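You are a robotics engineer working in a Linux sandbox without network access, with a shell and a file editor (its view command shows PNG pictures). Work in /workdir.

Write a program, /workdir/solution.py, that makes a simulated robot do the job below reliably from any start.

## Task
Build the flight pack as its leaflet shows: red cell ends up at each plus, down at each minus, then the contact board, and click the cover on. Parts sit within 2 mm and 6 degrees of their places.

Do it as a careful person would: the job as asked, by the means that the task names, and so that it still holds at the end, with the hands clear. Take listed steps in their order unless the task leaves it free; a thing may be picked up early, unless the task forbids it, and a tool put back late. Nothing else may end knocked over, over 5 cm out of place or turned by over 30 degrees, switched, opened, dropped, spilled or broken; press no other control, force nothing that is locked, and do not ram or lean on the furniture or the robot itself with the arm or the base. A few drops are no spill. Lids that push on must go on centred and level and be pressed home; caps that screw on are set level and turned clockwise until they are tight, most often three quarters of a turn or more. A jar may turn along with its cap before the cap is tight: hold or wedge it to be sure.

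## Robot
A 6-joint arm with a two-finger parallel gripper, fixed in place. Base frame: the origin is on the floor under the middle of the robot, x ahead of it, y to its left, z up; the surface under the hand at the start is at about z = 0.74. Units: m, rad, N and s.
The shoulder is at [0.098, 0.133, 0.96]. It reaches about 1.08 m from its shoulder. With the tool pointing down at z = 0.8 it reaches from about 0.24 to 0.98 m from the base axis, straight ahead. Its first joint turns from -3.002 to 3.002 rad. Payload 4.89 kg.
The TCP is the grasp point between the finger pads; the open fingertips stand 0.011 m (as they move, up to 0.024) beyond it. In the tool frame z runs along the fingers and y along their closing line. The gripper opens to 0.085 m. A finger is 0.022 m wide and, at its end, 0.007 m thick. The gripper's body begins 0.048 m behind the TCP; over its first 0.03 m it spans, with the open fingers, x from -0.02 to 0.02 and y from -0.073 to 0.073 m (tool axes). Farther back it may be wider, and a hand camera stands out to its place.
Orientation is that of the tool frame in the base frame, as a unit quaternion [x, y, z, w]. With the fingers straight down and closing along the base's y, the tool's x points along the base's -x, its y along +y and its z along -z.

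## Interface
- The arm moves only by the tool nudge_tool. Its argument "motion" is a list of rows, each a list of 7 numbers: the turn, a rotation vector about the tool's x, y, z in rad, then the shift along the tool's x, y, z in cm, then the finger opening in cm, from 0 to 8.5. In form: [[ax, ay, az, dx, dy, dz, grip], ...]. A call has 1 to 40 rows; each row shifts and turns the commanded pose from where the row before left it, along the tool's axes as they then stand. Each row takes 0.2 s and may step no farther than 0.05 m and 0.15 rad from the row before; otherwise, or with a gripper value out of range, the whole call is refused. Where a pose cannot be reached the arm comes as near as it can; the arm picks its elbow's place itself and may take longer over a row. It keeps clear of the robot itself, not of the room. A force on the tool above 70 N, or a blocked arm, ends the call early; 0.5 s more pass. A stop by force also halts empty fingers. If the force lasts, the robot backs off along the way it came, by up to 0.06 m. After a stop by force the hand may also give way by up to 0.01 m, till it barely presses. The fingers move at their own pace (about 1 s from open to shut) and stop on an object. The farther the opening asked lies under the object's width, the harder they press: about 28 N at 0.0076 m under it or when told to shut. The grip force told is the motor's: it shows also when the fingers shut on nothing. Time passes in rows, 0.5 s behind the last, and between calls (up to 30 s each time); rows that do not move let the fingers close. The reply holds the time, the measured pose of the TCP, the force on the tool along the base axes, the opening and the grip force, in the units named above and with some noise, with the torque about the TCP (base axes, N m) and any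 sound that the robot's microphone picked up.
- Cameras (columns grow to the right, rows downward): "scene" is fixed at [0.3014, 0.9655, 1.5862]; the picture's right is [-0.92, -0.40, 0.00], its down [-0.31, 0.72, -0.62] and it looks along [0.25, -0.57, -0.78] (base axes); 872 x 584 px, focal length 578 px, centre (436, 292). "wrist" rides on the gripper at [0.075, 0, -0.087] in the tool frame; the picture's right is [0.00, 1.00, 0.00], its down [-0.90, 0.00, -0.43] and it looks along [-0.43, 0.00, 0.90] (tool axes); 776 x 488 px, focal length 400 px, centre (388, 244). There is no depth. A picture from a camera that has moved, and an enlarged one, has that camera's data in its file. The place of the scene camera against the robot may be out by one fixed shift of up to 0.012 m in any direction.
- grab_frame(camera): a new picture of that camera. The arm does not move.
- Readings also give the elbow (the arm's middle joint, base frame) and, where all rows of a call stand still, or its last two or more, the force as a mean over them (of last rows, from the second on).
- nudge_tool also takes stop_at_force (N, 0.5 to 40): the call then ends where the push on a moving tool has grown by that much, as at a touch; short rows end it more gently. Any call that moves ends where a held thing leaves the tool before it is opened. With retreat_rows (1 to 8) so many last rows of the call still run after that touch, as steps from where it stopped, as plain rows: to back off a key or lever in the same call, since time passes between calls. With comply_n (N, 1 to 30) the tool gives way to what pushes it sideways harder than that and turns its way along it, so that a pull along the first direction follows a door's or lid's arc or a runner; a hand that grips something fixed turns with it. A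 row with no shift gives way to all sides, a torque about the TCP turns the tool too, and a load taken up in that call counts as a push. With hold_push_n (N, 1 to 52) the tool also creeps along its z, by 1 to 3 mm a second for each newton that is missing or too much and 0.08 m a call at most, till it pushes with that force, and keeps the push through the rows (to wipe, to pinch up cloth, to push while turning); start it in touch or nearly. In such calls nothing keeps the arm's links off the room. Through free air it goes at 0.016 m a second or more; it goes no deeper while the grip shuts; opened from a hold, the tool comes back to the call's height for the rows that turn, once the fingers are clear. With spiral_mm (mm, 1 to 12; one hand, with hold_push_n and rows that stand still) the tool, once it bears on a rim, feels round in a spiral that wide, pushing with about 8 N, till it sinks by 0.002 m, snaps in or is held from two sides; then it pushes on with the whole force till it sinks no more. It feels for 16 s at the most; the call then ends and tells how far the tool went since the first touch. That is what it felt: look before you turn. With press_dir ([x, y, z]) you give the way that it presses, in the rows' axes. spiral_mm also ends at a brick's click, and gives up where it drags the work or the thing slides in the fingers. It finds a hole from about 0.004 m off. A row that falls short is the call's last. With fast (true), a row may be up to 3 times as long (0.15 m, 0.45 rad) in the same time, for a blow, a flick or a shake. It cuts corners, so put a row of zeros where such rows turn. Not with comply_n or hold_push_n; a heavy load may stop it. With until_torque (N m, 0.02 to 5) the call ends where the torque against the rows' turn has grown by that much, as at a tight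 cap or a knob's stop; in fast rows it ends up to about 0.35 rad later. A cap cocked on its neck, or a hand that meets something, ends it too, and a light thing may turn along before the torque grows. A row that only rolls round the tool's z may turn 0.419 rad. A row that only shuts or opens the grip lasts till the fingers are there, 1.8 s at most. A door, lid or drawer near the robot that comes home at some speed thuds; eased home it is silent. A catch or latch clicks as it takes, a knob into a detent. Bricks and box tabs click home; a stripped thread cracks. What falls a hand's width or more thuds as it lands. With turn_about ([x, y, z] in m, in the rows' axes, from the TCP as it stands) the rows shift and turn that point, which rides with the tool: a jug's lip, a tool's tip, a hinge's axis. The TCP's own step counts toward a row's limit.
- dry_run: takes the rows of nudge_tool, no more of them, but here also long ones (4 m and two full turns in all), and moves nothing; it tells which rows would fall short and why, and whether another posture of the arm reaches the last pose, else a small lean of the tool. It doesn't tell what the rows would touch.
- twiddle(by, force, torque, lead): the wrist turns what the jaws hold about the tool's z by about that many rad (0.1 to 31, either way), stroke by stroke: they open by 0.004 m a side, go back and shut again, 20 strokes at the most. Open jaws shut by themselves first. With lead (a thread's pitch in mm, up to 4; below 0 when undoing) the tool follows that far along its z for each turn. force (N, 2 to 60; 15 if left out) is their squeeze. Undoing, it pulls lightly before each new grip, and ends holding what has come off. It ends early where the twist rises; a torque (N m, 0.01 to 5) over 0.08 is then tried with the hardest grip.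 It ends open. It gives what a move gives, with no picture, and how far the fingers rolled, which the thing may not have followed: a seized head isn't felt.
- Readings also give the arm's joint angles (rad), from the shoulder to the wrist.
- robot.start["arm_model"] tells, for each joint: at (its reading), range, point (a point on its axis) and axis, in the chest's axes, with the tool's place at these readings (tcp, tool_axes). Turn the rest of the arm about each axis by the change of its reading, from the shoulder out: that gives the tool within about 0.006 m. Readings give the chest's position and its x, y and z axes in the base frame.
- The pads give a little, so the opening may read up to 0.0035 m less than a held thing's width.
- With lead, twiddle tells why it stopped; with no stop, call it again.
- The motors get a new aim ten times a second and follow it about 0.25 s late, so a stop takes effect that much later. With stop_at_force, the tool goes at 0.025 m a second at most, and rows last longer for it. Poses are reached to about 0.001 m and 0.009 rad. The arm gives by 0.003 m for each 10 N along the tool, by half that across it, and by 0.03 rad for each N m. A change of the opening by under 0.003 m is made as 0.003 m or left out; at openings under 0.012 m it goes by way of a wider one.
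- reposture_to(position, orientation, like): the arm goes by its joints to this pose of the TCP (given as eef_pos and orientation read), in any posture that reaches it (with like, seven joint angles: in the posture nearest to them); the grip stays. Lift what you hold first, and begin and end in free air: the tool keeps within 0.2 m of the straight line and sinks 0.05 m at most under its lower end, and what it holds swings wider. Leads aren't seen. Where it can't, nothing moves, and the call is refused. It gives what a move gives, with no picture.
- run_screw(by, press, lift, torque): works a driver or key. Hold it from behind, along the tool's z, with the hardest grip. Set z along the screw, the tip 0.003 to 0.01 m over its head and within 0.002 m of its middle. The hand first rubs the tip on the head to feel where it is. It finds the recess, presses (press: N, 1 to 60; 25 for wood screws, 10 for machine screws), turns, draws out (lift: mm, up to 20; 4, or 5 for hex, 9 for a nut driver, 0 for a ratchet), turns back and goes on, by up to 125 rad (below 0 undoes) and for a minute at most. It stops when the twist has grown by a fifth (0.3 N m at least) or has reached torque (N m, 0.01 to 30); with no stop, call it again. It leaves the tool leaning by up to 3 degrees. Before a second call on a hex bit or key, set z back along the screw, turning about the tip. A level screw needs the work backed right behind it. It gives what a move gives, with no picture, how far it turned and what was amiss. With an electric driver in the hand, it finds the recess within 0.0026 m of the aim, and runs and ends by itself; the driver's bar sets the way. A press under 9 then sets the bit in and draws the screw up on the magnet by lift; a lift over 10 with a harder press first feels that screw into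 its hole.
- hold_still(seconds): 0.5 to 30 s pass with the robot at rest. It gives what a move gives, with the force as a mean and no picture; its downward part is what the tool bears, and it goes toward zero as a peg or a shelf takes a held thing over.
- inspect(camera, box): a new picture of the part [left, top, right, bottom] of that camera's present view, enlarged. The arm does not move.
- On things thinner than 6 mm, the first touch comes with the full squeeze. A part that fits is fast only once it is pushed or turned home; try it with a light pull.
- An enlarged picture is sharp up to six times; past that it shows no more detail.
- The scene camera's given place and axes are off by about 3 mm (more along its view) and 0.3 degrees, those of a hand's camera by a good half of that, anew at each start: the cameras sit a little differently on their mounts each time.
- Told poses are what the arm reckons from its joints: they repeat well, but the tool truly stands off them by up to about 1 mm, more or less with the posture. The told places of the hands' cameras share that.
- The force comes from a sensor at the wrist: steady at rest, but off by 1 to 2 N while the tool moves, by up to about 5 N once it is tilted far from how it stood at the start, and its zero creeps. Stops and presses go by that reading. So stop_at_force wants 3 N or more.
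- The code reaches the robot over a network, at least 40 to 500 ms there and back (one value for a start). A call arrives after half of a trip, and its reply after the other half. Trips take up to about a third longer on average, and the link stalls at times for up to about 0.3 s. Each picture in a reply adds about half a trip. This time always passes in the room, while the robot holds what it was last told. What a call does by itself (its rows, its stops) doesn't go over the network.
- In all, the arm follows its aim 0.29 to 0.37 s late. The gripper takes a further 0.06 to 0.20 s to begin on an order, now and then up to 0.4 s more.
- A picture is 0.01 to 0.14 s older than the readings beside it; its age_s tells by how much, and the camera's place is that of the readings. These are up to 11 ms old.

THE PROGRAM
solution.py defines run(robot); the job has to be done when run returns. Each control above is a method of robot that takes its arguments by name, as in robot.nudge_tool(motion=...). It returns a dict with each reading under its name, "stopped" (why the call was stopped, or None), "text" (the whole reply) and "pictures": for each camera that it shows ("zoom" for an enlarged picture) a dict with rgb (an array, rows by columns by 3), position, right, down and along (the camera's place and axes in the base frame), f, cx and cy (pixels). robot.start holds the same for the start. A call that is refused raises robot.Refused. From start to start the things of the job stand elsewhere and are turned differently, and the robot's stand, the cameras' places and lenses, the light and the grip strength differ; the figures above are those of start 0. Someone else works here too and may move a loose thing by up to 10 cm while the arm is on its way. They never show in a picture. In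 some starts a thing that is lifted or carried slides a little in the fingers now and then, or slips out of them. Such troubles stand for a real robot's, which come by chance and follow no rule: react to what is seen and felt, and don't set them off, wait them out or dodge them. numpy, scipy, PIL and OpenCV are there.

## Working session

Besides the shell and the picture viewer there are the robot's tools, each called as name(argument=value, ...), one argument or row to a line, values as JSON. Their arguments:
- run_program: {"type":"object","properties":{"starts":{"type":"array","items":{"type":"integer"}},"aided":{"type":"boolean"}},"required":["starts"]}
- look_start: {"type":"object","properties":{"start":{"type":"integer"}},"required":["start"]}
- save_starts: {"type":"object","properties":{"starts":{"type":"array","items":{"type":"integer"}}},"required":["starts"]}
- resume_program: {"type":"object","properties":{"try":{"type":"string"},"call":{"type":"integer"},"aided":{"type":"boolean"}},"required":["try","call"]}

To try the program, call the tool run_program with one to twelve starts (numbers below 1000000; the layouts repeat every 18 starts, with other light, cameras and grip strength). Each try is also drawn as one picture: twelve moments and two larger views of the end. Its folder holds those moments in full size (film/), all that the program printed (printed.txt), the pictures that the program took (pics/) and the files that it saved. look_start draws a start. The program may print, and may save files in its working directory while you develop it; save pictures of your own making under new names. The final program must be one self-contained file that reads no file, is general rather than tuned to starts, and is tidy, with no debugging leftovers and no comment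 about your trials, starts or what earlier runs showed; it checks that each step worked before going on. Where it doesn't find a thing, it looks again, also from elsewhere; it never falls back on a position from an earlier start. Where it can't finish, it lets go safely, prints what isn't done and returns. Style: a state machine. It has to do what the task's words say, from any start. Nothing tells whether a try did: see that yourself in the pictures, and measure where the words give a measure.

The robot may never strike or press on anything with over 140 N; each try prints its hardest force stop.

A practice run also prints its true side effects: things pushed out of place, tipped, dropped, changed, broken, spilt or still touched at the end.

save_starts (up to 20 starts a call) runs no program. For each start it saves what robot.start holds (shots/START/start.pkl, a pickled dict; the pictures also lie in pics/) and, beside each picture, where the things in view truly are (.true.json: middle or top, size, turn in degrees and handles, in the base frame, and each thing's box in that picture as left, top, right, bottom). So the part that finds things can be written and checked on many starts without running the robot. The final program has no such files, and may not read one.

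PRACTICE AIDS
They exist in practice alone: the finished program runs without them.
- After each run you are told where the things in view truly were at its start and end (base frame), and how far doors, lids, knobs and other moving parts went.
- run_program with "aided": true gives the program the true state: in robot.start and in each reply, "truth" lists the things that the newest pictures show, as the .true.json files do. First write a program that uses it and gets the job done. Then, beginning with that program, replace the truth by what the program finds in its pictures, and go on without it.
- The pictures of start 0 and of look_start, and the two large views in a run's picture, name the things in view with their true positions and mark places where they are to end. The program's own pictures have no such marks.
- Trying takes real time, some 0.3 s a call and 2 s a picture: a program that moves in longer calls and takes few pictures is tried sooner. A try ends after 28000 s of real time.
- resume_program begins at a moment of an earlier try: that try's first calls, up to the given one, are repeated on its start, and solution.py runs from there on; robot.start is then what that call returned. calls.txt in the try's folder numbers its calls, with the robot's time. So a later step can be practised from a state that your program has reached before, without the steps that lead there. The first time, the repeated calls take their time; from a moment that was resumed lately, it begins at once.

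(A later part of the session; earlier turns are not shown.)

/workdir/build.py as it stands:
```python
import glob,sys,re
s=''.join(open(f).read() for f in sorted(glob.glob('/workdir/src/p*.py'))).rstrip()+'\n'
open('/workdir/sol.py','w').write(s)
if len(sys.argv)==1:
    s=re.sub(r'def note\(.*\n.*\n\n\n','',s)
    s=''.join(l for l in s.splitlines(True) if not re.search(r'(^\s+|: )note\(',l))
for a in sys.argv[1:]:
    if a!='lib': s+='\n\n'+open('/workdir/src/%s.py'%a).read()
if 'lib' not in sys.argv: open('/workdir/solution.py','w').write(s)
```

```bash
cd /workdir && cat src/p4_arm.py src/p5_world.py
```

```text
# ---------------------------------------------------------------------------- the arm

DOWN = np.diag([-1.0, 1.0, -1.0])
SHOULDER = np.array([0.06, 0, 0.96])
SHOULDER_OFFSET, WRIST_LINK, HAND_LENGTH = 0.134, 0.1, 0.242
FULL_OPENING = 85 * MM
FINGER_HALF = 11 * MM
TRAVEL_Z = BENCH_Z + 0.125
CARRY_Z = BENCH_Z + 0.1
GIVE = 0.3 * MM
CALIBRATION_VIEWS = 4

# Angles of a tool pose (base turn, pitch, side lean, roll) and the arm's first wrist joint.
Posture = namedtuple("Posture", "angles wrist stretch")


def posture(pose):
    centre = pose.p - HAND_LENGTH * pose.R[:, 2] - SHOULDER
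    radius = max(np.hypot(centre[0], centre[1]), SHOULDER_OFFSET)
    base = np.arctan2(centre[1], centre[0]) - np.arcsin(SHOULDER_OFFSET / radius)
    lateral = heading(base + np.pi / 2)
    wrist = centre - WRIST_LINK * unit(np.cross(pose.R[:, 2], lateral)) - SHOULDER_OFFSET * lateral
    angles = Rotation.from_matrix(turn(-base * Z) @ pose.R @ DOWN).as_euler("YXZ")
    return Posture(np.array([base, *angles]), SHOULDER + wrist, np.linalg.norm(wrist))


def reachable(pose):
    (_, pitch, side, roll), wrist, stretch = posture(pose)
    return (0.25 < stretch < 0.8 and abs(pitch) < 75 * DEG and abs(side) < 66 * DEG and abs(roll) < 2.9
            and wrist[2] > BENCH_Z + 0.17)


def between(start, end, step):
    """Poses from start to end, on a straight line, that keep the wrist's roll within its range."""
    first, last = posture(start).angles, posture(end).angles
    count = int(max(np.linalg.norm(end.p - start.p) / step, np.abs(last - first).sum() / 0.14)) + 1
    for share in np.arange(1, count + 1) / count:
        base, *angles = first + share * (last - first)
        yield Pose(start.p + share * (end.p - start.p),
                   turn(base * Z) @ Rotation.from_euler("YXZ", angles).as_matrix() @ DOWN)


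def tip_depth(gap):
    """How far the fingertips stand beyond the TCP at an opening."""
    return (0.94 * np.sqrt(58 ** 2 - (gap / MM / 2 - 4.5) ** 2) - 30.2) * MM


def hand_parts(gap):
    """The hand as convex parts, each given by eight corners in the tool's frame; fingers first."""
    def part(x, near_y, near_z, far_y, far_z):
        ends = {-1: (far_y, far_z), 1: (near_y, near_z)}
        return np.array([[x[int(i > 0)], ends[k][0][int(j > 0)], ends[k][1]] for i, j, k in CORNERS]) * MM

    def block(x, y, z):
        return part(x, y, z[1], y, z[0])

    inner, tip = gap / MM / 2, tip_depth(gap) / MM
    finger = [block((-11, 11), (inner, inner + 7.5), (tip - 38, tip)),
              block((-7, 7), (inner + 7, inner + 14), (tip - 38, tip - 6)),
              part((-11, 11), (inner + 2, inner + 14), tip - 35, (inner, inner + 24), tip - 45),
              part((-14, 14), (inner, inner + 32), tip - 44, (inner, 73), -72)]
    body = [block((-20, 20), (-73, 73), (-100, -70)),
            block((-20, 20), (-43, 43), (-70, -48)),
            block((-45, 45), (-45, 45), (-290, -95)),
            block((38, 101), (-21, 21), (-122, -78)),
            block((-61, -37), (-17, 17), (-121, -83))]
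    return finger + [corners * (1, -1, 1) for corners in finger] + body


FINGER_PARTS = 8


def skin(corners, spacing):
    """Points all over the faces of a part with eight corners."""
    counts = [int(np.linalg.norm(corners[i] - corners[0]) / spacing) + 2 for i in (4, 2, 1)]
    shares = np.array(list(product(*(np.linspace(-1, 1, count) for count in counts))))
    shares = shares[np.abs(shares).max(axis=1) == 1]
    return np.prod(1 + shares[:, None] * CORNERS, axis=2) / 8 @ corners


@lru_cache(maxsize=None)
def hand_points(gap):
    return np.concatenate([skin(corners, 6 * MM if index < FINGER_PARTS else 16 * MM)
                           for index, corners in enumerate(hand_parts(gap))])


def viewpoint(target, distance, yaw, lean=0.0):
    """A tool pose from which the wrist camera has the target in open view, or None.

    The tool leans away from the robot by lean, or by more where the arm's reach asks for it.
    """
    outward = unit((target - SHOULDER) * (1, 1, 0))
    sight = WRIST_MOUNT.world(distance * unit([0, -0.22, 1]))
    for angle in np.arange(lean, 50 * DEG, 5 * DEG):
        axes = turn(angle * np.cross(outward, Z)) @ turn(yaw * Z) @ DOWN
        pose = Pose(target - axes @ sight, axes)
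        if reachable(pose):
            return pose
    return None


class Arm:
    """Moves the tool in the base frame and takes wrist pictures.

    aim is the commanded pose, pose the measured one, and load the corners of what is held,
    in the tool's frame.
    """

    def __init__(self, robot):
        self.robot = robot
        self.camera = Camera()
        self.camera_offsets = []
        self.opening = FULL_OPENING
        self.load = np.zeros((0, 3))
        self.sounds = ""
        self.take_readings(robot.start)
        self.aim = self.pose

    def take_readings(self, reply):
        self.pose = Pose(reply["eef_pos"], Rotation.from_quat(reply["orientation"]).as_matrix())
        self.gap = reply["finger_gap"]
        self.force = np.array(reply["wrist_force"])
        self.stopped = reply["stopped"]
        self.sounds += str(reply.get("heard") or "")

    def follow(self, path, **guards):
        """Runs through the poses of a path; tells whether it got to the end without a stop."""
        for first in range(0, len(path), 40):
            rows = []
            for pose in path[first:first + 40]:
                step = self.aim.inverse() @ pose
                rows.append([*turn_vector(step.R).tolist(), *(100 * step.p).tolist(), 100 * self.opening])
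                self.aim = pose
            self.take_readings(self.robot.nudge_tool(motion=rows, **guards))
            distance, angle = self.aim.offset_from(self.pose)
            if self.stopped or distance > 12 * MM or angle > 5 * DEG:
                self.aim = self.pose
                return False
        self.keep_aim_close()
        return True

    def keep_aim_close(self):
        """The arm takes its aim in coarse steps, so the reckoned aim is tied to the measured pose."""
        self.aim = Pose(self.pose.p + np.clip(self.aim.p - self.pose.p, -0.6 * MM, 0.6 * MM),
                        turn(np.clip(turn_vector(self.aim.R @ self.pose.R.T), -0.005, 0.005)) @ self.pose.R)

    def move(self, target, step=0.04, **guards):
        return self.follow(list(between(self.aim, target, step)), **guards)

    def raised(self, pose):
        """The pose lifted as far as it takes for hand and load to pass over everything on the bench."""
        body = np.concatenate([*hand_parts(self.opening), self.load])
        level = CARRY_Z if len(self.load) else TRAVEL_Z
        return pose.shifted(Z * max(0, level - pose.world(body)[:, 2].min()))

    def travel(self, target):
        """Straight up, across, and straight down to the target."""
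        start, end = self.raised(self.aim), self.raised(target)
        path = [self.raised(pose) for pose in between(start, end, 0.04)]
        if start.p[2] > self.aim.p[2] + MM:
            path = [*between(self.aim, start, 0.025), start, *path]
        if end.p[2] > target.p[2] + MM:
            path = [*path, end, *between(end, target, 0.025)]
        return self.follow(path)

    def align(self, target, point, force):
        """Moves to the target, unless it meets force, and brings a point of the tool's frame to its place."""
        place = target.world(point)
        arrived = self.move(target, 5 * MM, stop_at_force=force)
        for _ in range(3):
            twist = turn_vector(target.R @ self.pose.R.T)
            twist[np.abs(twist) < 0.0055] = 0
            shift = place - Pose(self.pose.p, turn(twist) @ self.pose.R).world(point)
            shift[np.abs(shift) < (0.55 * MM, 0.55 * MM, 2 * MM)] = 0
            if not arrived or not (twist.any() or shift.any()):
                break
            arrived = self.follow([Pose(self.aim.p + shift, turn(twist) @ self.aim.R)])
        return arrived

    def lower(self, depth, force):
        """Sinks straight down, and stops early where the push has grown by force."""
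        return self.move(self.aim.shifted(-depth * Z), 5 * MM, stop_at_force=force)

    def press(self, force, slide=(0, 0, 0), **options):
        """Pushes straight down with a force from where the tool is in touch, and slides along meanwhile."""
        rows = [[0, 0, 0, *(100 * (slide @ self.aim.R) / 10).tolist(), 100 * self.opening]] * 10
        self.take_readings(self.robot.nudge_tool(motion=rows, hold_push_n=force,
                                                 press_dir=(-Z @ self.aim.R).tolist(), **options))
        self.aim = self.pose.shifted(-GIVE * max(0.0, self.force[2]) * Z)

    def grip(self, opening):
        self.opening = opening
        self.follow([self.aim])

    def look(self, points=None):
        """A wrist picture, enlarged around the given points, with the fingers masked out."""
        if points is None:
            picture = self.robot.grab_frame(camera="wrist")["pictures"]["wrist"]
        else:
            picture = self.robot.inspect(camera="wrist", box=self.box_around(points))["pictures"]["zoom"]
        view = View(picture, self.camera)
        nominal = self.pose @ WRIST_MOUNT
        self.camera_offsets.append([*(view.told.p - nominal.p), *turn_vector(view.told.R @ nominal.R.T)])
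        if len(self.camera_offsets) <= CALIBRATION_VIEWS:
            offset = np.mean(self.camera_offsets, axis=0)
            self.camera.told_shift, self.camera.told_turn = offset[:3], turn(offset[3:])
        for corners in hand_parts(self.gap)[:FINGER_PARTS]:
            view.hide(view.tool.world(corners), int(view.focal * 0.015))
        return view

    def box_around(self, points):
        lens = self.robot.start["pictures"]["wrist"]
        local = (self.pose @ WRIST_MOUNT).local(points)
        pixels = local[:, :2] / np.maximum(local[:, 2:], 0.01) * lens["f"] + (lens["cx"], lens["cy"])
        size = np.array(lens["rgb"].shape[1::-1])
        low = np.clip(pixels.min(axis=0) - 15, 0, size - 100)
        high = np.clip(pixels.max(axis=0) + 15, low + 100, size)
        return [int(value) for value in (*low, *high)]


# ---------------------------------------------------------------------------- the loose parts

def tool_axes(closing, forward):
    return np.stack([np.cross(closing, forward), closing, forward], axis=1)


class Part:
    """A loose part. Its grips are tool poses in its own frame, each with a cost."""

    def __init__(self, pose):
        self.pose = pose

    def solids(self):
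        return [self.pose.world(corners) for corners in self.shape]

    def refit(self, views):
        return fit_outline(views, self.outline, self.pose, [3, 3, 2, 2, 2, 3], [5, 3, 2, 1.5])

    def fit_in_hand(self, view, grip):
        """The part's pose in the fingers, where it may have sunk along the pads or turned between them."""
        down = -Z @ view.tool.R
        hanging = Pose(R=turn(np.arctan2(down[0], down[2]) * Y))
        tool, grip = view.tool @ hanging, grip @ hanging

        def outline(eye):
            return [Edge(grip.local(edge.points), edge.along @ grip.R, edge.falling @ grip.R, edge.tint)
                    for edge in self.outline(grip.world(eye))]

        def fit_from(sunk, angle):
            guess = tool.nudged([0, 0, sunk * MM, 0, angle * DEG, 0])
            pose, support = fit_outline([view], outline, guess, [0.7, 0.4, 4, 0.6, 4, 0.6], [5, 3, 2, 1, 1])
            return Fit(pose @ grip.inverse(), support)

        as_taken = fit_from(0, 0)
        slid = max((fit_from(*slide) for slide in product((0, 5, 10, 15), (0, -7, 7, -14, 14))),
                   key=lambda fit: fit.support)
        return slid if slid.support > as_taken.support + 0.1 else as_taken

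    def rests(self, spot):
        """Poses in which it can be put aside, given a free spot of bench: back where it came from."""
        return [self.pose]

    def width_along(self, closing):
        return self.width

    def grip_at(self, tips, closing, forward):
        return Pose(tips - tip_depth(self.width_along(closing)) * forward, tool_axes(closing, forward))


class Cell(Part):
    name = "cell"
    shape = [cell_hull(Pose())]
    outline = staticmethod(cell_outline)

    def refit(self, views):
        slack = [3, 3, 0.5, 0, 0, 0] if stands(self.pose) else [3, 3, 3, 4, 4, 0]
        return fit_cell(views, red_end_forward(views, self.pose), slack, [5, 3, 2, 1.5])

    def width_along(self, closing):
        return 2 * (CELL_HALF if abs(closing[2]) > 0.7 else CELL_RADIUS)

    def grips(self, end=0):
        """Grips from the end that is to be on top (1: the red one), or across the middle (0)."""
        up = Z * (end or 1)
        slants = (0, 12, 20, 30, 45, 55) if end else (90, 75, 105, 60, 120)
        for spin, slant, side in product(range(0, 360, 15), np.array(slants) * DEG, (1, -1)):
            closing = heading(spin * DEG)
            across = np.cross(closing, up)
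            forward = across * np.sin(slant) - up * np.cos(slant)
            lean = np.arccos(np.clip(-(self.pose.R @ forward)[2], -1, 1))
            if lean > 56 * DEG or (slant == 0 and side < 0):
                continue
            cost = (lean ** 2 + bool(end) * slant ** 2) / (35 * DEG) ** 2 + 5 * abs((self.pose.R @ closing)[2])
            depths = (20, 15, 27) if end else (35, 25, 45)
            for (rank, depth), shallow in product(enumerate(depths), (0, 1) if slant > 40 * DEG else (0,)):
                past_axis = max(0, 8 * MM - FINGER_HALF * abs(np.cos(slant))) - 2.5 * MM * shallow
                grip = self.grip_at((CELL_HALF - depth * MM) * up + past_axis * across, side * closing, forward)
                seen_end_on = abs(unit(grip.world(WRIST_MOUNT.p))[2]) > np.cos(20 * DEG)
                yield cost + 0.5 * rank + shallow + 4 * seen_end_on, grip

    def grips_by_ends(self, reach):
        """Grips along the axis of a lying cell, which need no room at its sides; the tips reach past the axis."""
        down = unit(-self.pose.R[2] * (1, 1, 0))
        for slant, side in product(np.array([0, -12, 12, -24, 24]) * DEG, (1, -1)):
            forward = turn(slant * Z) @ down
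            past_axis = reach - FINGER_HALF * abs(np.sin(slant))
            yield 6 + (slant / (15 * DEG)) ** 2, self.grip_at(past_axis * forward, side * Z, forward)

    @staticmethod
    def spins(pose):
        return [pose.nudged([0, 0, 0, 0, 0, spin * DEG]) for spin in range(0, 360, 15)]

    def rests(self, spot):
        lying = [cell_at(spot + CELL_RADIUS * Z, heading(yaw * DEG)) for yaw in range(0, 360, 45)]
        standing = [cell_at(spot + CELL_HALF * Z, end * Z) for end in (1, -1)]
        return [pose for rest in lying + standing for pose in self.spins(rest)]


class Board(Part):
    name = "contact board"
    width = 2 * BLOCK[1][0]
    shape = [box_corners(Pose(), -BOARD_THICKNESS / 2 * Z, [*BOARD_HALF, BOARD_THICKNESS / 2]),
             box_corners(Pose(), *BLOCK), box_corners(Pose(), *PLUG)]
    in_pack = Pose((SEATED_TOP + BOARD_THICKNESS) * Z)
    outline = staticmethod(board_outline)

    def grips(self):
        """Grips on the ends of the black block, which leave both holes in the camera's view."""
        for slant, side in product(np.arange(-30, 31, 6) * DEG, (1, -1)):
            tips = (2 * MM + FINGER_HALF * abs(np.sin(slant))) * Z
            yield (slant / (15 * DEG)) ** 2, self.grip_at(tips, side * X, turn(slant * X) @ -Z)


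class Cover(Part):
    name = "cover"
    width = 2 * COVER_HALF[1]
    shape = [box_corners(Pose(), -COVER_HEIGHT / 2 * Z, [*COVER_HALF, COVER_HEIGHT / 2])]
    in_pack = Pose((LEDGE_Z + COVER_HEIGHT) * Z)
    outline = staticmethod(cover_outline)

    def grips(self):
        for slant, along, side in product((0, -12, 12, -24, 24), range(-60, 61, 15), (1, -1)):
            yield (abs(slant) / 6 + abs(along) / 10,
                   self.grip_at(np.array([along, 0, -20]) * MM, side * Y, turn(slant * DEG * Y) @ -Z))


# ---------------------------------------------------------------------------- the bench

def disc(radius):
    size = 2 * int(round(radius / MM)) + 1
    return cv2.getStructuringElement(cv2.MORPH_ELLIPSE, (size, size))


class Terrain:
    """Heights over the patch of bench, in millimetre squares."""

    def __init__(self, corner, heights):
        self.corner, self.heights = corner, heights
        self.widened = {}

    def squares(self, points):
        return np.round((points[..., :2] - self.corner) / MM).astype(np.int32)

    def at(self, image, points):
        index = np.clip(self.squares(points), 0, np.array(image.shape) - 1)
        return image[index[..., 0], index[..., 1]]

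    def with_solids(self, solids):
        tops = np.zeros_like(self.heights)
        for corners in sorted(solids, key=lambda corners: corners[:, 2].max()):
            cv2.fillConvexPoly(tops, cv2.convexHull(self.squares(corners)[:, ::-1].copy()), corners[:, 2].max())
        return Terrain(self.corner, np.maximum(self.heights, tops))

    def lift_needed(self, points, margin):
        """How far the points must rise to clear everything that lies within margin to their sides."""
        if margin not in self.widened:
            self.widened[margin] = cv2.dilate(self.heights, disc(margin))
        return (self.at(self.widened[margin], points) - points[:, 2]).max() + 1.5 * MM


class Bench:
    """What is known to stand on the bench and to sit in the pack."""

    LOW_THINGS = 26 * MM
    LEAFLET_SLOPE = 2.0

    def __init__(self, case):
        self.case = case
        self.measured = False
        self.seated = {}
        self.in_pack = []
        self.loose = []
        self.grid = self.bare = self.floor = self.fixed_floor = None

    def seat(self, socket, red_up):
        return cell_at(self.case.world(SOCKETS[socket] + (SEATED_TOP - CELL_HALF) * Z), Z if red_up else -Z)

    def seated_cells(self):
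        return [self.seat(socket, red_up) for socket, red_up in self.seated.items()]

    def take_as_seated(self, cell):
        """Notes a cell that was found at the bottom of a socket; tells whether it was."""
        for socket in self.empty_sockets():
            if stands(cell) and np.linalg.norm(cell.p - self.seat(socket, True).p) < 2.5 * MM:
                self.seated[socket] = bool(cell.R[2, 2] > 0)
                return True
        return False

    def empty_sockets(self):
        return [socket for socket in range(len(SOCKETS)) if socket not in self.seated]

    def on_pack(self, part):
        """Whether a loose part lies on the case or sticks out of it."""
        points = self.case.local(np.concatenate(part.solids()))
        hulls = [cv2.convexHull(np.float32(corners[:, :2] / MM)) for corners in (points, CORNERS * [*STEP_HALF, 0])]
        return points[:, 2].max() > 0 and cv2.intersectConvexConvex(*hulls)[0] > 20

    def pack_solids(self):
        pins = [box_corners(self.case, [side * PIN_X, 0, 0], [4 * MM, 4 * MM, PIN_TOP]) for side in (-1, 1)]
        parts = [solid for part in self.in_pack for solid in part.solids()]
        return pins + parts + [cell_hull(cell) for cell in self.seated_cells()]

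    def solids(self, without=None):
        case = box_corners(self.case, -CASE_HEIGHT / 2 * Z, [*CASE_HALF, CASE_HEIGHT / 2])
        return [case, *self.pack_solids(),
                *(solid for part in self.loose if part is not without for solid in part.solids())]

    def map_floor(self, views, patch):
        """Where no picture shows bare bench there stands a known part, a low thing or the leaflet."""
        self.grid = grid = plane_grid(*patch, BENCH_Z, MM)
        bare = np.zeros(grid.shape[:2], bool)
        for view in views:
            likeness, seen = view.sample(cv2.erode(bench_likeness(view), disc(MM)), grid)
            bare |= seen & (likeness > 0.5)
        bare = cv2.morphologyEx(bare.astype(np.uint8), cv2.MORPH_OPEN, disc(2 * MM))
        on_bench = np.zeros_like(bare)
        cv2.fillConvexPoly(on_bench, cv2.convexHull(cv2.findNonZero(bare)), 1)
        flat = Terrain(grid[0, 0, :2], np.zeros(bare.shape, np.float32))
        known = flat.with_solids([solid for part in self.loose for solid in part.solids()]).heights > 0
        covered = (1 - bare) & (1 - cv2.dilate(known.astype(np.uint8), disc(7 * MM)))
        behind = covered * (grid[..., 0] > self.case.p[0] + 0.12)
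        leaflet = cv2.dilate(cv2.morphologyEx(behind, cv2.MORPH_OPEN, np.ones((90, 90))), np.ones((21, 61)))
        slope = (BENCH_Z + self.LEAFLET_SLOPE * MM * np.cumsum(leaflet, axis=0)).astype(np.float32)
        low = cv2.morphologyEx(covered & on_bench, cv2.MORPH_OPEN, disc(2 * MM))
        self.bare = (1 - covered) & on_bench
        self.fixed_floor = Terrain(flat.corner, slope)
        self.floor = Terrain(flat.corner, np.maximum(slope, np.float32(BENCH_Z + self.LOW_THINGS * low)))

    def terrain(self, without=None, low_things=True):
        return (self.floor if low_things else self.fixed_floor).with_solids(self.solids(without))

    def free_spots(self):
        """Points of bare bench within easy reach, the roomiest first."""
        free = self.bare & (self.terrain().heights < BENCH_Z + MM)
        room = cv2.distanceTransform(np.pad(free, 1), cv2.DIST_L2, 5)[1:-1, 1:-1] * MM
        reach = np.linalg.norm((self.grid - SHOULDER)[..., :2], axis=-1)
        room -= np.maximum(reach - 0.72, 0) / 2 + np.maximum(0.48 - reach, 0)
        for _ in range(4):
            spot = self.grid[np.unravel_index(room.argmax(), room.shape)]
            room[np.linalg.norm(self.grid - spot, axis=-1) < 0.08] = -1
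            yield spot

    def changed_near(self, view, point):
        """Whether a picture shows something on the bench near a point where it was bare."""
        spots = plane_grid(point[0] + np.array([-0.08, 0.08]), point[1] + np.array([-0.08, 0.08]), BENCH_Z, 3 * MM)
        strange = 1 - bench_likeness(view)
        for solid in self.solids():
            strange[view.silhouette(solid, 10)] = 0
        values, seen = view.sample(strange, spots)
        was_bare = self.floor.at(cv2.erode(self.bare, disc(20 * MM)), spots) > 0
        return (seen & was_bare & (values > 0.7)).sum() > 25


# ---------------------------------------------------------------------------- planning

# goal is where the part is to rest, and drop how far above that the fingers have to let it go.
Plan = namedtuple("Plan", "part grip width goal drop cost")

SIDE_MARGINS = ((7 * MM, 0), (4 * MM, 1), (2 * MM, 3))
GRASP_PLAY, RELEASE_PLAY = 14 * MM, 7 * MM


def reachable_from_above(pose):
    return reachable(pose) and reachable(pose.shifted(0.11 * Z))


def best_goal(terrain, part, grip, goals, most_drop, near):
    """The cost, goal and drop at which the hand gets lowest, with a turn close to the tool pose near."""
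    points = hand_points(part.width_along(grip.R[:, 1]) + RELEASE_PLAY)
    options = []
    for goal in goals:
        tool = goal @ grip
        drop = max(0.0, terrain.lift_needed(tool.world(points), 2 * MM))
        if drop <= most_drop and reachable_from_above(tool):
            options.append((drop / (20 * MM) + 0.5 * tool.offset_from(near)[1], goal, drop))
    return min(options, key=lambda option: option[0], default=None)


def plan_transfer(terrain, part, grips, goals, most_drop, near):
    """The cheapest grip that is clear and within reach both at the part and at a goal, or None."""
    picks = []
    for cost, grip in grips:
        tool, width = part.pose @ grip, part.width_along(grip.R[:, 1])
        hand = tool.world(np.concatenate([hand_points(width + GRASP_PLAY), hand_points(width)]))
        crowding = next((extra for margin, extra in SIDE_MARGINS if terrain.lift_needed(hand, margin) <= 0), None)
        if crowding is not None and reachable_from_above(tool):
            picks.append((cost + crowding + 0.1 * tool.offset_from(near)[1], grip, width))
    plans = []
    for cost, grip, width in sorted(picks, key=lambda pick: pick[0])[:60]:
        option = best_goal(terrain, part, grip, goals, most_drop, near)
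        if option:
            plans.append(Plan(part, grip, width, option[1], option[2], cost + 0.3 * option[0]))
        if len(plans) == 4:
            break
    return min(plans, key=lambda plan: plan.cost, default=None)


def plan_roll(bench, cell, near):
    """A way to roll a cell that lies on the bench to its freer side under the shut fingertips, or None."""
    pose, terrain = cell.pose, bench.terrain(cell)
    if not lies_on_bench(pose):
        return None

    def blocked(way):
        strip = plane_grid((12 * MM, 42 * MM), (-CELL_HALF, CELL_HALF), 0, 2 * MM).reshape(-1, 3)
        points = pose.p + strip @ np.array([way, pose.R[:, 2], Z])
        taken = (terrain.at(terrain.heights, points) > BENCH_Z + MM) | (terrain.at(bench.bare, points) == 0)
        return (taken / strip[:, 0]).sum()

    way = min((pose.R[:, 1], -pose.R[:, 1]), key=blocked)
    tall_things = bench.terrain(cell, low_things=False)
    plans = []
    for behind, slant, side in product(np.array([8, 4, 0, -3]) * MM, np.arange(-30, 31, 15) * DEG, (1, -1)):
        forward = turn(slant * way) @ -Z
        tool = Pose(pose.p + CELL_RADIUS * Z - behind * way - tip_depth(0.0) * forward,
                    tool_axes(side * np.cross(forward, way), forward))
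        rolled = (behind + 8 * MM) * way
        hand = np.concatenate([tool.shifted(share * rolled).world(hand_points(0.0)) for share in (0, 1, 2)])
        if tall_things.lift_needed(hand, 2 * MM) < 4 * MM and reachable_from_above(tool):
            cost = 2 * abs(slant) - behind / (8 * MM) + 0.1 * tool.offset_from(near)[1]
            plans.append(Plan(cell, pose.inverse() @ tool, 0.0, pose.shifted(rolled), 0.0, cost))
    return min(plans, key=lambda plan: plan.cost, default=None)
```

```bash
cd /workdir && python3 - <<'EOF'
import cv2,glob,numpy as np,os
d='runs/035_start6011/pics/'
ims=[]
for n in (42,57,59,61,67,76,82,84,86):
    f=glob.glob(d+f'{n:03d}_*.png')[0]
    im=cv2.resize(cv2.imread(f),(620,390)); cv2.putText(im,str(n),(5,25),0,0.9,(0,255,255),2); ims.append(im)
cv2.imwrite('tmp/b.png',np.vstack([np.hstack(ims[i:i+3]) for i in (0,3,6)]))
EOF
```

```text
Traceback (most recent call last):
  File "<stdin>", line 5, in <module>
IndexError: list index out of range
```

View /workdir/tmp/b.png

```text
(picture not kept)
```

```bash
cd /workdir && ls runs/035_start6011/pics/*.png | xargs -n1 basename | tr '\n' ' '; ls runs/035_start6011/film
```

```text
000_scene.png 000_wrist.png 003_zoom.png 006_zoom.png 009_zoom.png 011_zoom.png 014_wrist.png 016_wrist.png 018_wrist.png 021_wrist.png 023_wrist.png 025_wrist.png 028_wrist.png 030_wrist.png 033_wrist.png 039_zoom.png 051_zoom.png 054_wrist.png 063_zoom.png 065_wrist.png 067_wrist.png 070_wrist.png 072_wrist.png 074_wrist.png 077_wrist.png 079_wrist.png 081_wrist.png 084_wrist.png 092_zoom.png 095_wrist.png 097_wrist.png 099_wrist.png 101_wrist.png 104_wrist.png 106_wrist.png 108_wrist.png 110_wrist.png 113_wrist.png 115_wrist.png 117_wrist.png 119_wrist.png 121_wrist.png 124_wrist.png 126_wrist.png 128_wrist.png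 130_wrist.png 132_wrist.png 135_wrist.png 137_wrist.png 139_wrist.png 141_wrist.png 143_wrist.png 145_wrist.png 148_wrist.png 153_zoom.png 160_zoom.png 162_wrist.png 168_zoom.png 174_zoom.png 177_wrist.png 182_zoom.png 192_zoom.png 194_wrist.png 199_zoom.png 206_zoom.png 208_wrist.png 214_zoom.png 221_zoom.png 223_wrist.png 229_zoom.png 238_zoom.png 241_wrist.png 246_zoom.png 253_zoom.png 255_wrist.png 261_zoom.png 267_zoom.png 270_wrist.png 275_zoom.png 281_zoom.png 283_wrist.png 285_wrist.png 290_zoom.png 300_zoom.png 302_wrist.png 309_zoom.png 312_wrist.png 314_wrist.png 316_wrist.png 318_wrist.png 320_wrist.png 322_wrist.png 324_wrist.png 326_wrist.png 328_wrist.png 330_wrist.png 332_wrist.png 335_wrist.png 337_wrist.png 339_wrist.png 341_wrist.png 343_wrist.png 345_wrist.png 347_wrist.png 350_wrist.png 352_wrist.png 354_wrist.png 356_wrist.png 358_wrist.png 360_wrist.png 363_wrist.png 365_wrist.png 371_zoom.png 376_zoom.png 379_wrist.png 381_wrist.png 386_zoom.png 393_zoom.png 395_wrist.png 397_wrist.png 399_wrist.png 402_wrist.png 404_wrist.png 406_wrist.png 408_wrist.png 410_wrist.png 412_wrist.png 414_wrist.png 416_wrist.png 418_wrist.png 420_wrist.png 423_wrist.png 425_wrist.png 427_wrist.png 429_wrist.png 431_wrist.png 433_wrist.png 435_wrist.png 437_wrist.png 439_wrist.png 441_wrist.png 444_wrist.png 00_0s.png
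01_26s.png
02_69s.png
03_95s.png
04_121s.png
05_174s.png
06_331s.png
07_414s.png
08_513s.png
09_641s.png
10_827s.png
11_1007s.png
```

```bash
cd /workdir && python3 - <<'EOF'
import cv2,glob,numpy as np,os
d='runs/035_start6011/pics/'
ims=[]
for n in (54,72,74,84,92,101,104,99,106):
    f=glob.glob(d+f'{n:03d}_*.png')[0]
    im=cv2.resize(cv2.imread(f),(620,390)); cv2.putText(im,str(n),(5,25),0,0.9,(0,255,255),2); ims.append(im)
cv2.imwrite('tmp/b.png',np.vstack([np.hstack(ims[i:i+3]) for i in (0,3,6)]))
EOF
```

```text
(no output)
```

View /workdir/tmp/b.png

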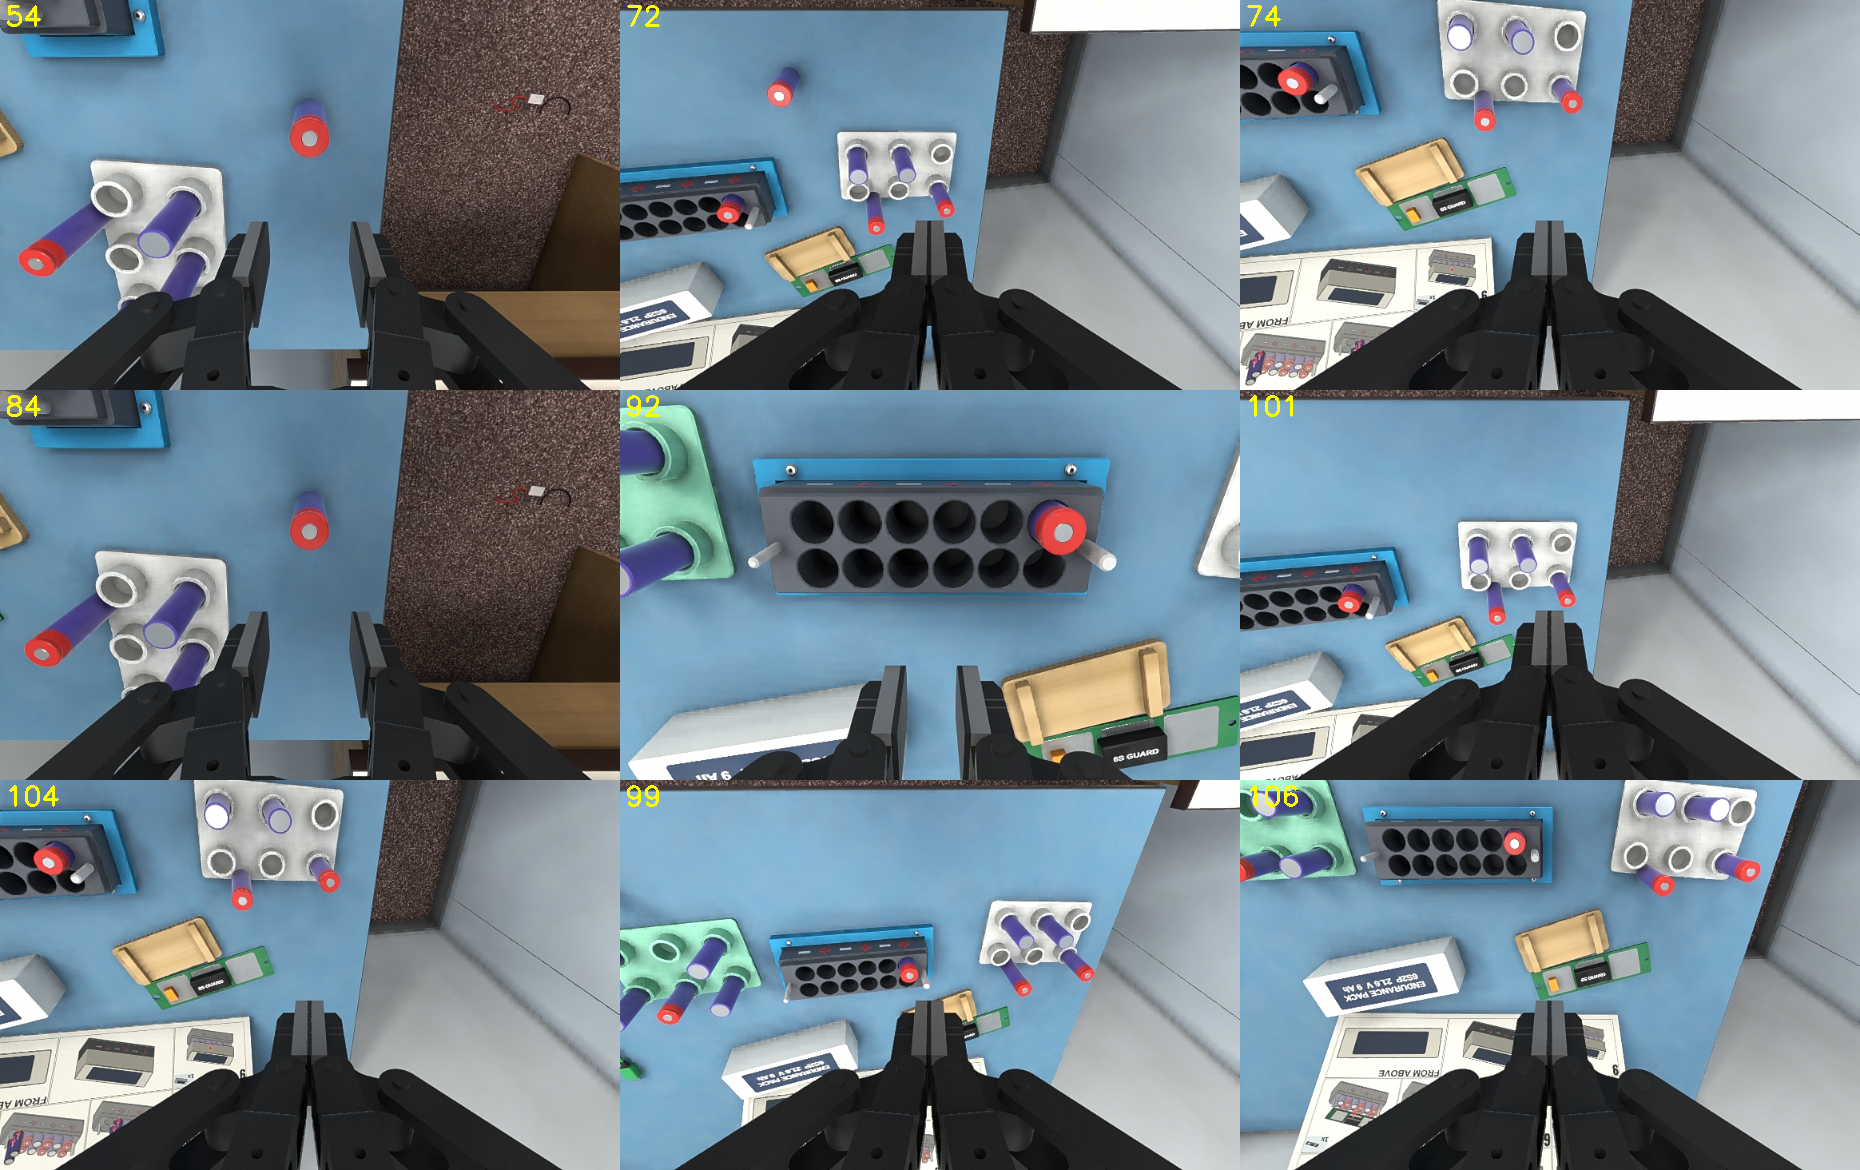

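```bash
cd /workdir && for d in runs/*; do n=$(grep -c "not in the fingers" $d/printed.txt 2>/dev/null); [ "${n:-0}" -gt 0 ] && echo "$d slips=$n :: $(tail -1 $d/printed.txt | cut -c1-80)"; done; echo; ls runs | wc -l; cat mkdrop.py
```

```text
runs/015_start7 slips=4 :: Not done: 3 of the cells, the contact board, the cover.
runs/016_start16 slips=1 :: The pack is built.
runs/016_start17 slips=1 :: The pack is built.
runs/016_start7 slips=2 :: The pack is built.
runs/017_start20 slips=1 :: The pack is built.
runs/017_start31 slips=2 :: Not done: 3 of the cells, the contact board, the cover.
runs/017_start32 slips=1 :: The pack is built.
runs/019_start103 slips=2 :: The pack is built.
runs/019_start108 slips=2 :: The pack is built.
runs/019_start111 slips=3 :: The pack is built.
runs/019_start31 slips=1 :: The pack is built.
runs/024_start112 slips=1 :: The pack is built.
runs/024_start113 slips=2 :: The pack is built.
runs/024_start116 slips=4 :: The pack is built.
runs/024_start2003 slips=3 :: The pack is built.
runs/025_start5040 slips=2 :: The pack is built.
runs/025_start5044 slips=2 :: The pack is built.
runs/025_start5047 slips=3 :: The pack is built.
runs/025_start5048 slips=2 :: Not done: 3 of the cells, the contact board, the cover.
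runs/026_start116 slips=4 :: Not done: 3 of the cells, the contact board, the cover.
runs/035_start6007 slips=1 :: The pack is built.
runs/035_start6010 slips=2 :: The pack is built.
runs/035_start6011 slips=3 :: Not done: 1 of the cells, the contact board, the cover.

110
"""python3 mkdrop.py run first_socket|board|cover "{'Board':[.3],'Cover':[.5]}" : resume stub that drops parts at shares of the carry"""
import sys,pickle,subprocess,re,numpy as np
run=sys.argv[1]; e=[e for e in pickle.load(open('runs/%s/events.pkl'%run,'rb')) if e[0]=='survey'][0]
_,a,b,case,seated,inp,mount,sh,tu=e
what=sys.argv[2]; key={'board':'LAY_BOARD','cover':'FIT_COVER'}.get(what,'INSERT_CELL %s '%what)
call=int(re.search(r'#(\d+) PLAN '+key,open('runs/%s/notes.txt'%run).read()).group(1))-2
n=int(what) if what.isdigit() else 12
L=lambda x:'np.array(%r)'%np.asarray(x).tolist()
open('src/rs.py','w').write(f'''
def run(robot):
    robot.start = dict(robot.start, pictures=robot.grab_frame(camera="wrist")["pictures"])
    job = Job(robot); c = job.arm.camera
    job.arm.camera_offsets = [0] * 9
    c.mount = Pose({L(mount[0])}, {L(mount[1])}); c.told_shift = {L(sh)}; c.told_turn = {L(tu)}
    job.bench = b = Bench(Pose({L(case[0])}, {L(case[1])})); b.measured = True; b.seated = {{s: red_up_in(s) for s in range({n})}}
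    if {what=='cover'}: b.in_pack = [Board(b.case @ Board.in_pack)]
    job.find_case = lambda: State.SURVEY
    drops = {sys.argv[3]}
    carry = job.carry
    def dropping():
        todo = drops.get(type(job.plan.part).__name__)
        if not todo: return carry()
        arm = job.arm; share = todo.pop(0)
        path = list(between(arm.raised(arm.aim), arm.raised(job.plan.goal @ job.plan.grip), 0.002))
        arm.travel(arm.raised(path[int(share * (len(path) - 1))])); arm.grip(min(FULL_OPENING, arm.gap + 0.012))
        raise Setback('forced drop at %s' % share)
    job.carry = dropping
    {sys.argv[4] if len(sys.argv)>4 else ''}
    job.run()
''')
subprocess.run('python3 build.py rs dev',shell=True); print('resume at call',call)
```

```bash
cd /workdir && cat src/p1_geometry.py | sed -n 1,122p; cat build.py
```

```text
"""Builds the flight pack: twelve cells in the leaflet's order, the contact board, the cover.

The job is a state machine (class Job). Every part is found by fitting its outline to pictures,
measured again in the hand, put in under a force guard, and checked before the next step.
Lengths are in metres and angles in radians unless a factor MM or DEG says otherwise.
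"""
from collections import namedtuple
from enum import Enum
from functools import lru_cache, partial
from itertools import product

import cv2
import numpy as np
from scipy import ndimage
from scipy.spatial.transform import Rotation

MM = 1e-3
DEG = np.pi / 180
X, Y, Z = np.eye(3)

# The bench, and the patches of it that are searched: ranges of x and y from the middle of the case.
BENCH_Z = 0.74
NEAR_PATCH = np.array([[-0.26, 0.36], [-0.52, 0.48]])
WIDE_PATCH = np.array([[-0.26, 0.36], [-1.1, 0.48]])

# Cell: origin in its middle, z towards the red end.
CELL_RADIUS = 10.5 * MM
CELL_HALF = 35 * MM
RED_BAND_Z = 23.3 * MM

# Case: origin in the middle of its top face, x from the thick pin to the thin pin.
CASE_HEIGHT = 50 * MM
CASE_HALF = np.array([90, 29]) * MM
STEP_HALF = np.array([86.7, 25.7]) * MM
LEDGE_Z = -10 * MM
SOCKETS = np.array([[(column - 2.5) * 24.5, (row - 0.5) * 24.5, 0]
                    for column in range(6) for row in range(2)]) * MM
SOCKET_DEPTH = 46 * MM
SEATED_TOP = 2 * CELL_HALF - SOCKET_DEPTH
PIN_X = 81.25 * MM
PIN_TOP = 33 * MM
MARK_Z = -22.7 * MM

# Board: origin in the middle of its top face, x from the wide hole to the narrow hole.
BOARD_HALF = np.array([86.4, 24.9]) * MM
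BOARD_THICKNESS = 2.8 * MM
BLOCK = (np.array([0, 0, 6.1]) * MM, np.array([25, 13, 6.1]) * MM)
PLUG = (np.array([-58, 0, 4]) * MM, np.array([6, 10, 4]) * MM)

# Cover: origin in the middle of its top face, x along the label's text.
COVER_HALF = np.array([90, 29]) * MM
COVER_HEIGHT = 54 * MM
LABEL_HALF = np.array([65, 22]) * MM


# ---------------------------------------------------------------------------- geometry

def unit(v):
    v = np.asarray(v, float)
    return v / np.maximum(np.linalg.norm(v, axis=-1, keepdims=True), 1e-12)


def turn(rotation_vector):
    return cv2.Rodrigues(np.asarray(rotation_vector, float))[0]


def turn_vector(matrix):
    return Rotation.from_matrix(matrix).as_rotvec()


def heading(angle):
    return np.array([np.cos(angle), np.sin(angle), 0.0])


class Pose:
    """A position p with axes R (as columns)."""

    def __init__(self, p=(0, 0, 0), R=np.eye(3)):
        self.p = np.array(p, float)
        self.R = np.array(R, float)

    def __matmul__(self, other):
        return Pose(self.world(other.p), self.R @ other.R)

    def inverse(self):
        return Pose(-self.p @ self.R, self.R.T)

    def world(self, points):
        return np.asarray(points) @ self.R.T + self.p

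    def local(self, points):
        return (np.asarray(points) - self.p) @ self.R

    def shifted(self, offset):
        return Pose(self.p + offset, self.R)

    def nudged(self, change):
        """Shifted along and turned about its own axes by the six numbers of change."""
        return self @ Pose(change[:3], turn(change[3:6]))

    def offset_from(self, other):
        """The distance and the angle between two poses."""
        return np.linalg.norm(self.p - other.p), np.linalg.norm(turn_vector(other.R.T @ self.R))


HALF_TURN = Pose(R=turn(np.pi * Z))
CORNERS = np.array([[i, j, k] for i in (-1, 1) for j in (-1, 1) for k in (-1, 1)])


def box_corners(pose, middle, half):
    return pose.world(middle + CORNERS * half)


def behind_box(points, eye, middle, half):
    """Which points a box hides from the eye."""
    ray = eye - points
    ray[np.abs(ray) < 1e-9] = 1e-9
    low, high = (middle - half - points) / ray, (middle + half - points) / ray
    enter, leave = np.minimum(low, high).max(axis=1), np.maximum(low, high).min(axis=1)
    return (leave > np.maximum(enter, 0)) & (enter < 1)


import glob,sys,re
s=''.join(open(f).read() for f in sorted(glob.glob('/workdir/src/p*.py'))).rstrip()+'\n'
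open('/workdir/sol.py','w').write(s)
if len(sys.argv)==1:
    s=re.sub(r'def note\(.*\n.*\n\n\n','',s)
    s=''.join(l for l in s.splitlines(True) if not re.search(r'(^\s+|: )note\(',l))
for a in sys.argv[1:]:
    if a!='lib': s+='\n\n'+open('/workdir/src/%s.py'%a).read()
if 'lib' not in sys.argv: open('/workdir/solution.py','w').write(s)
```

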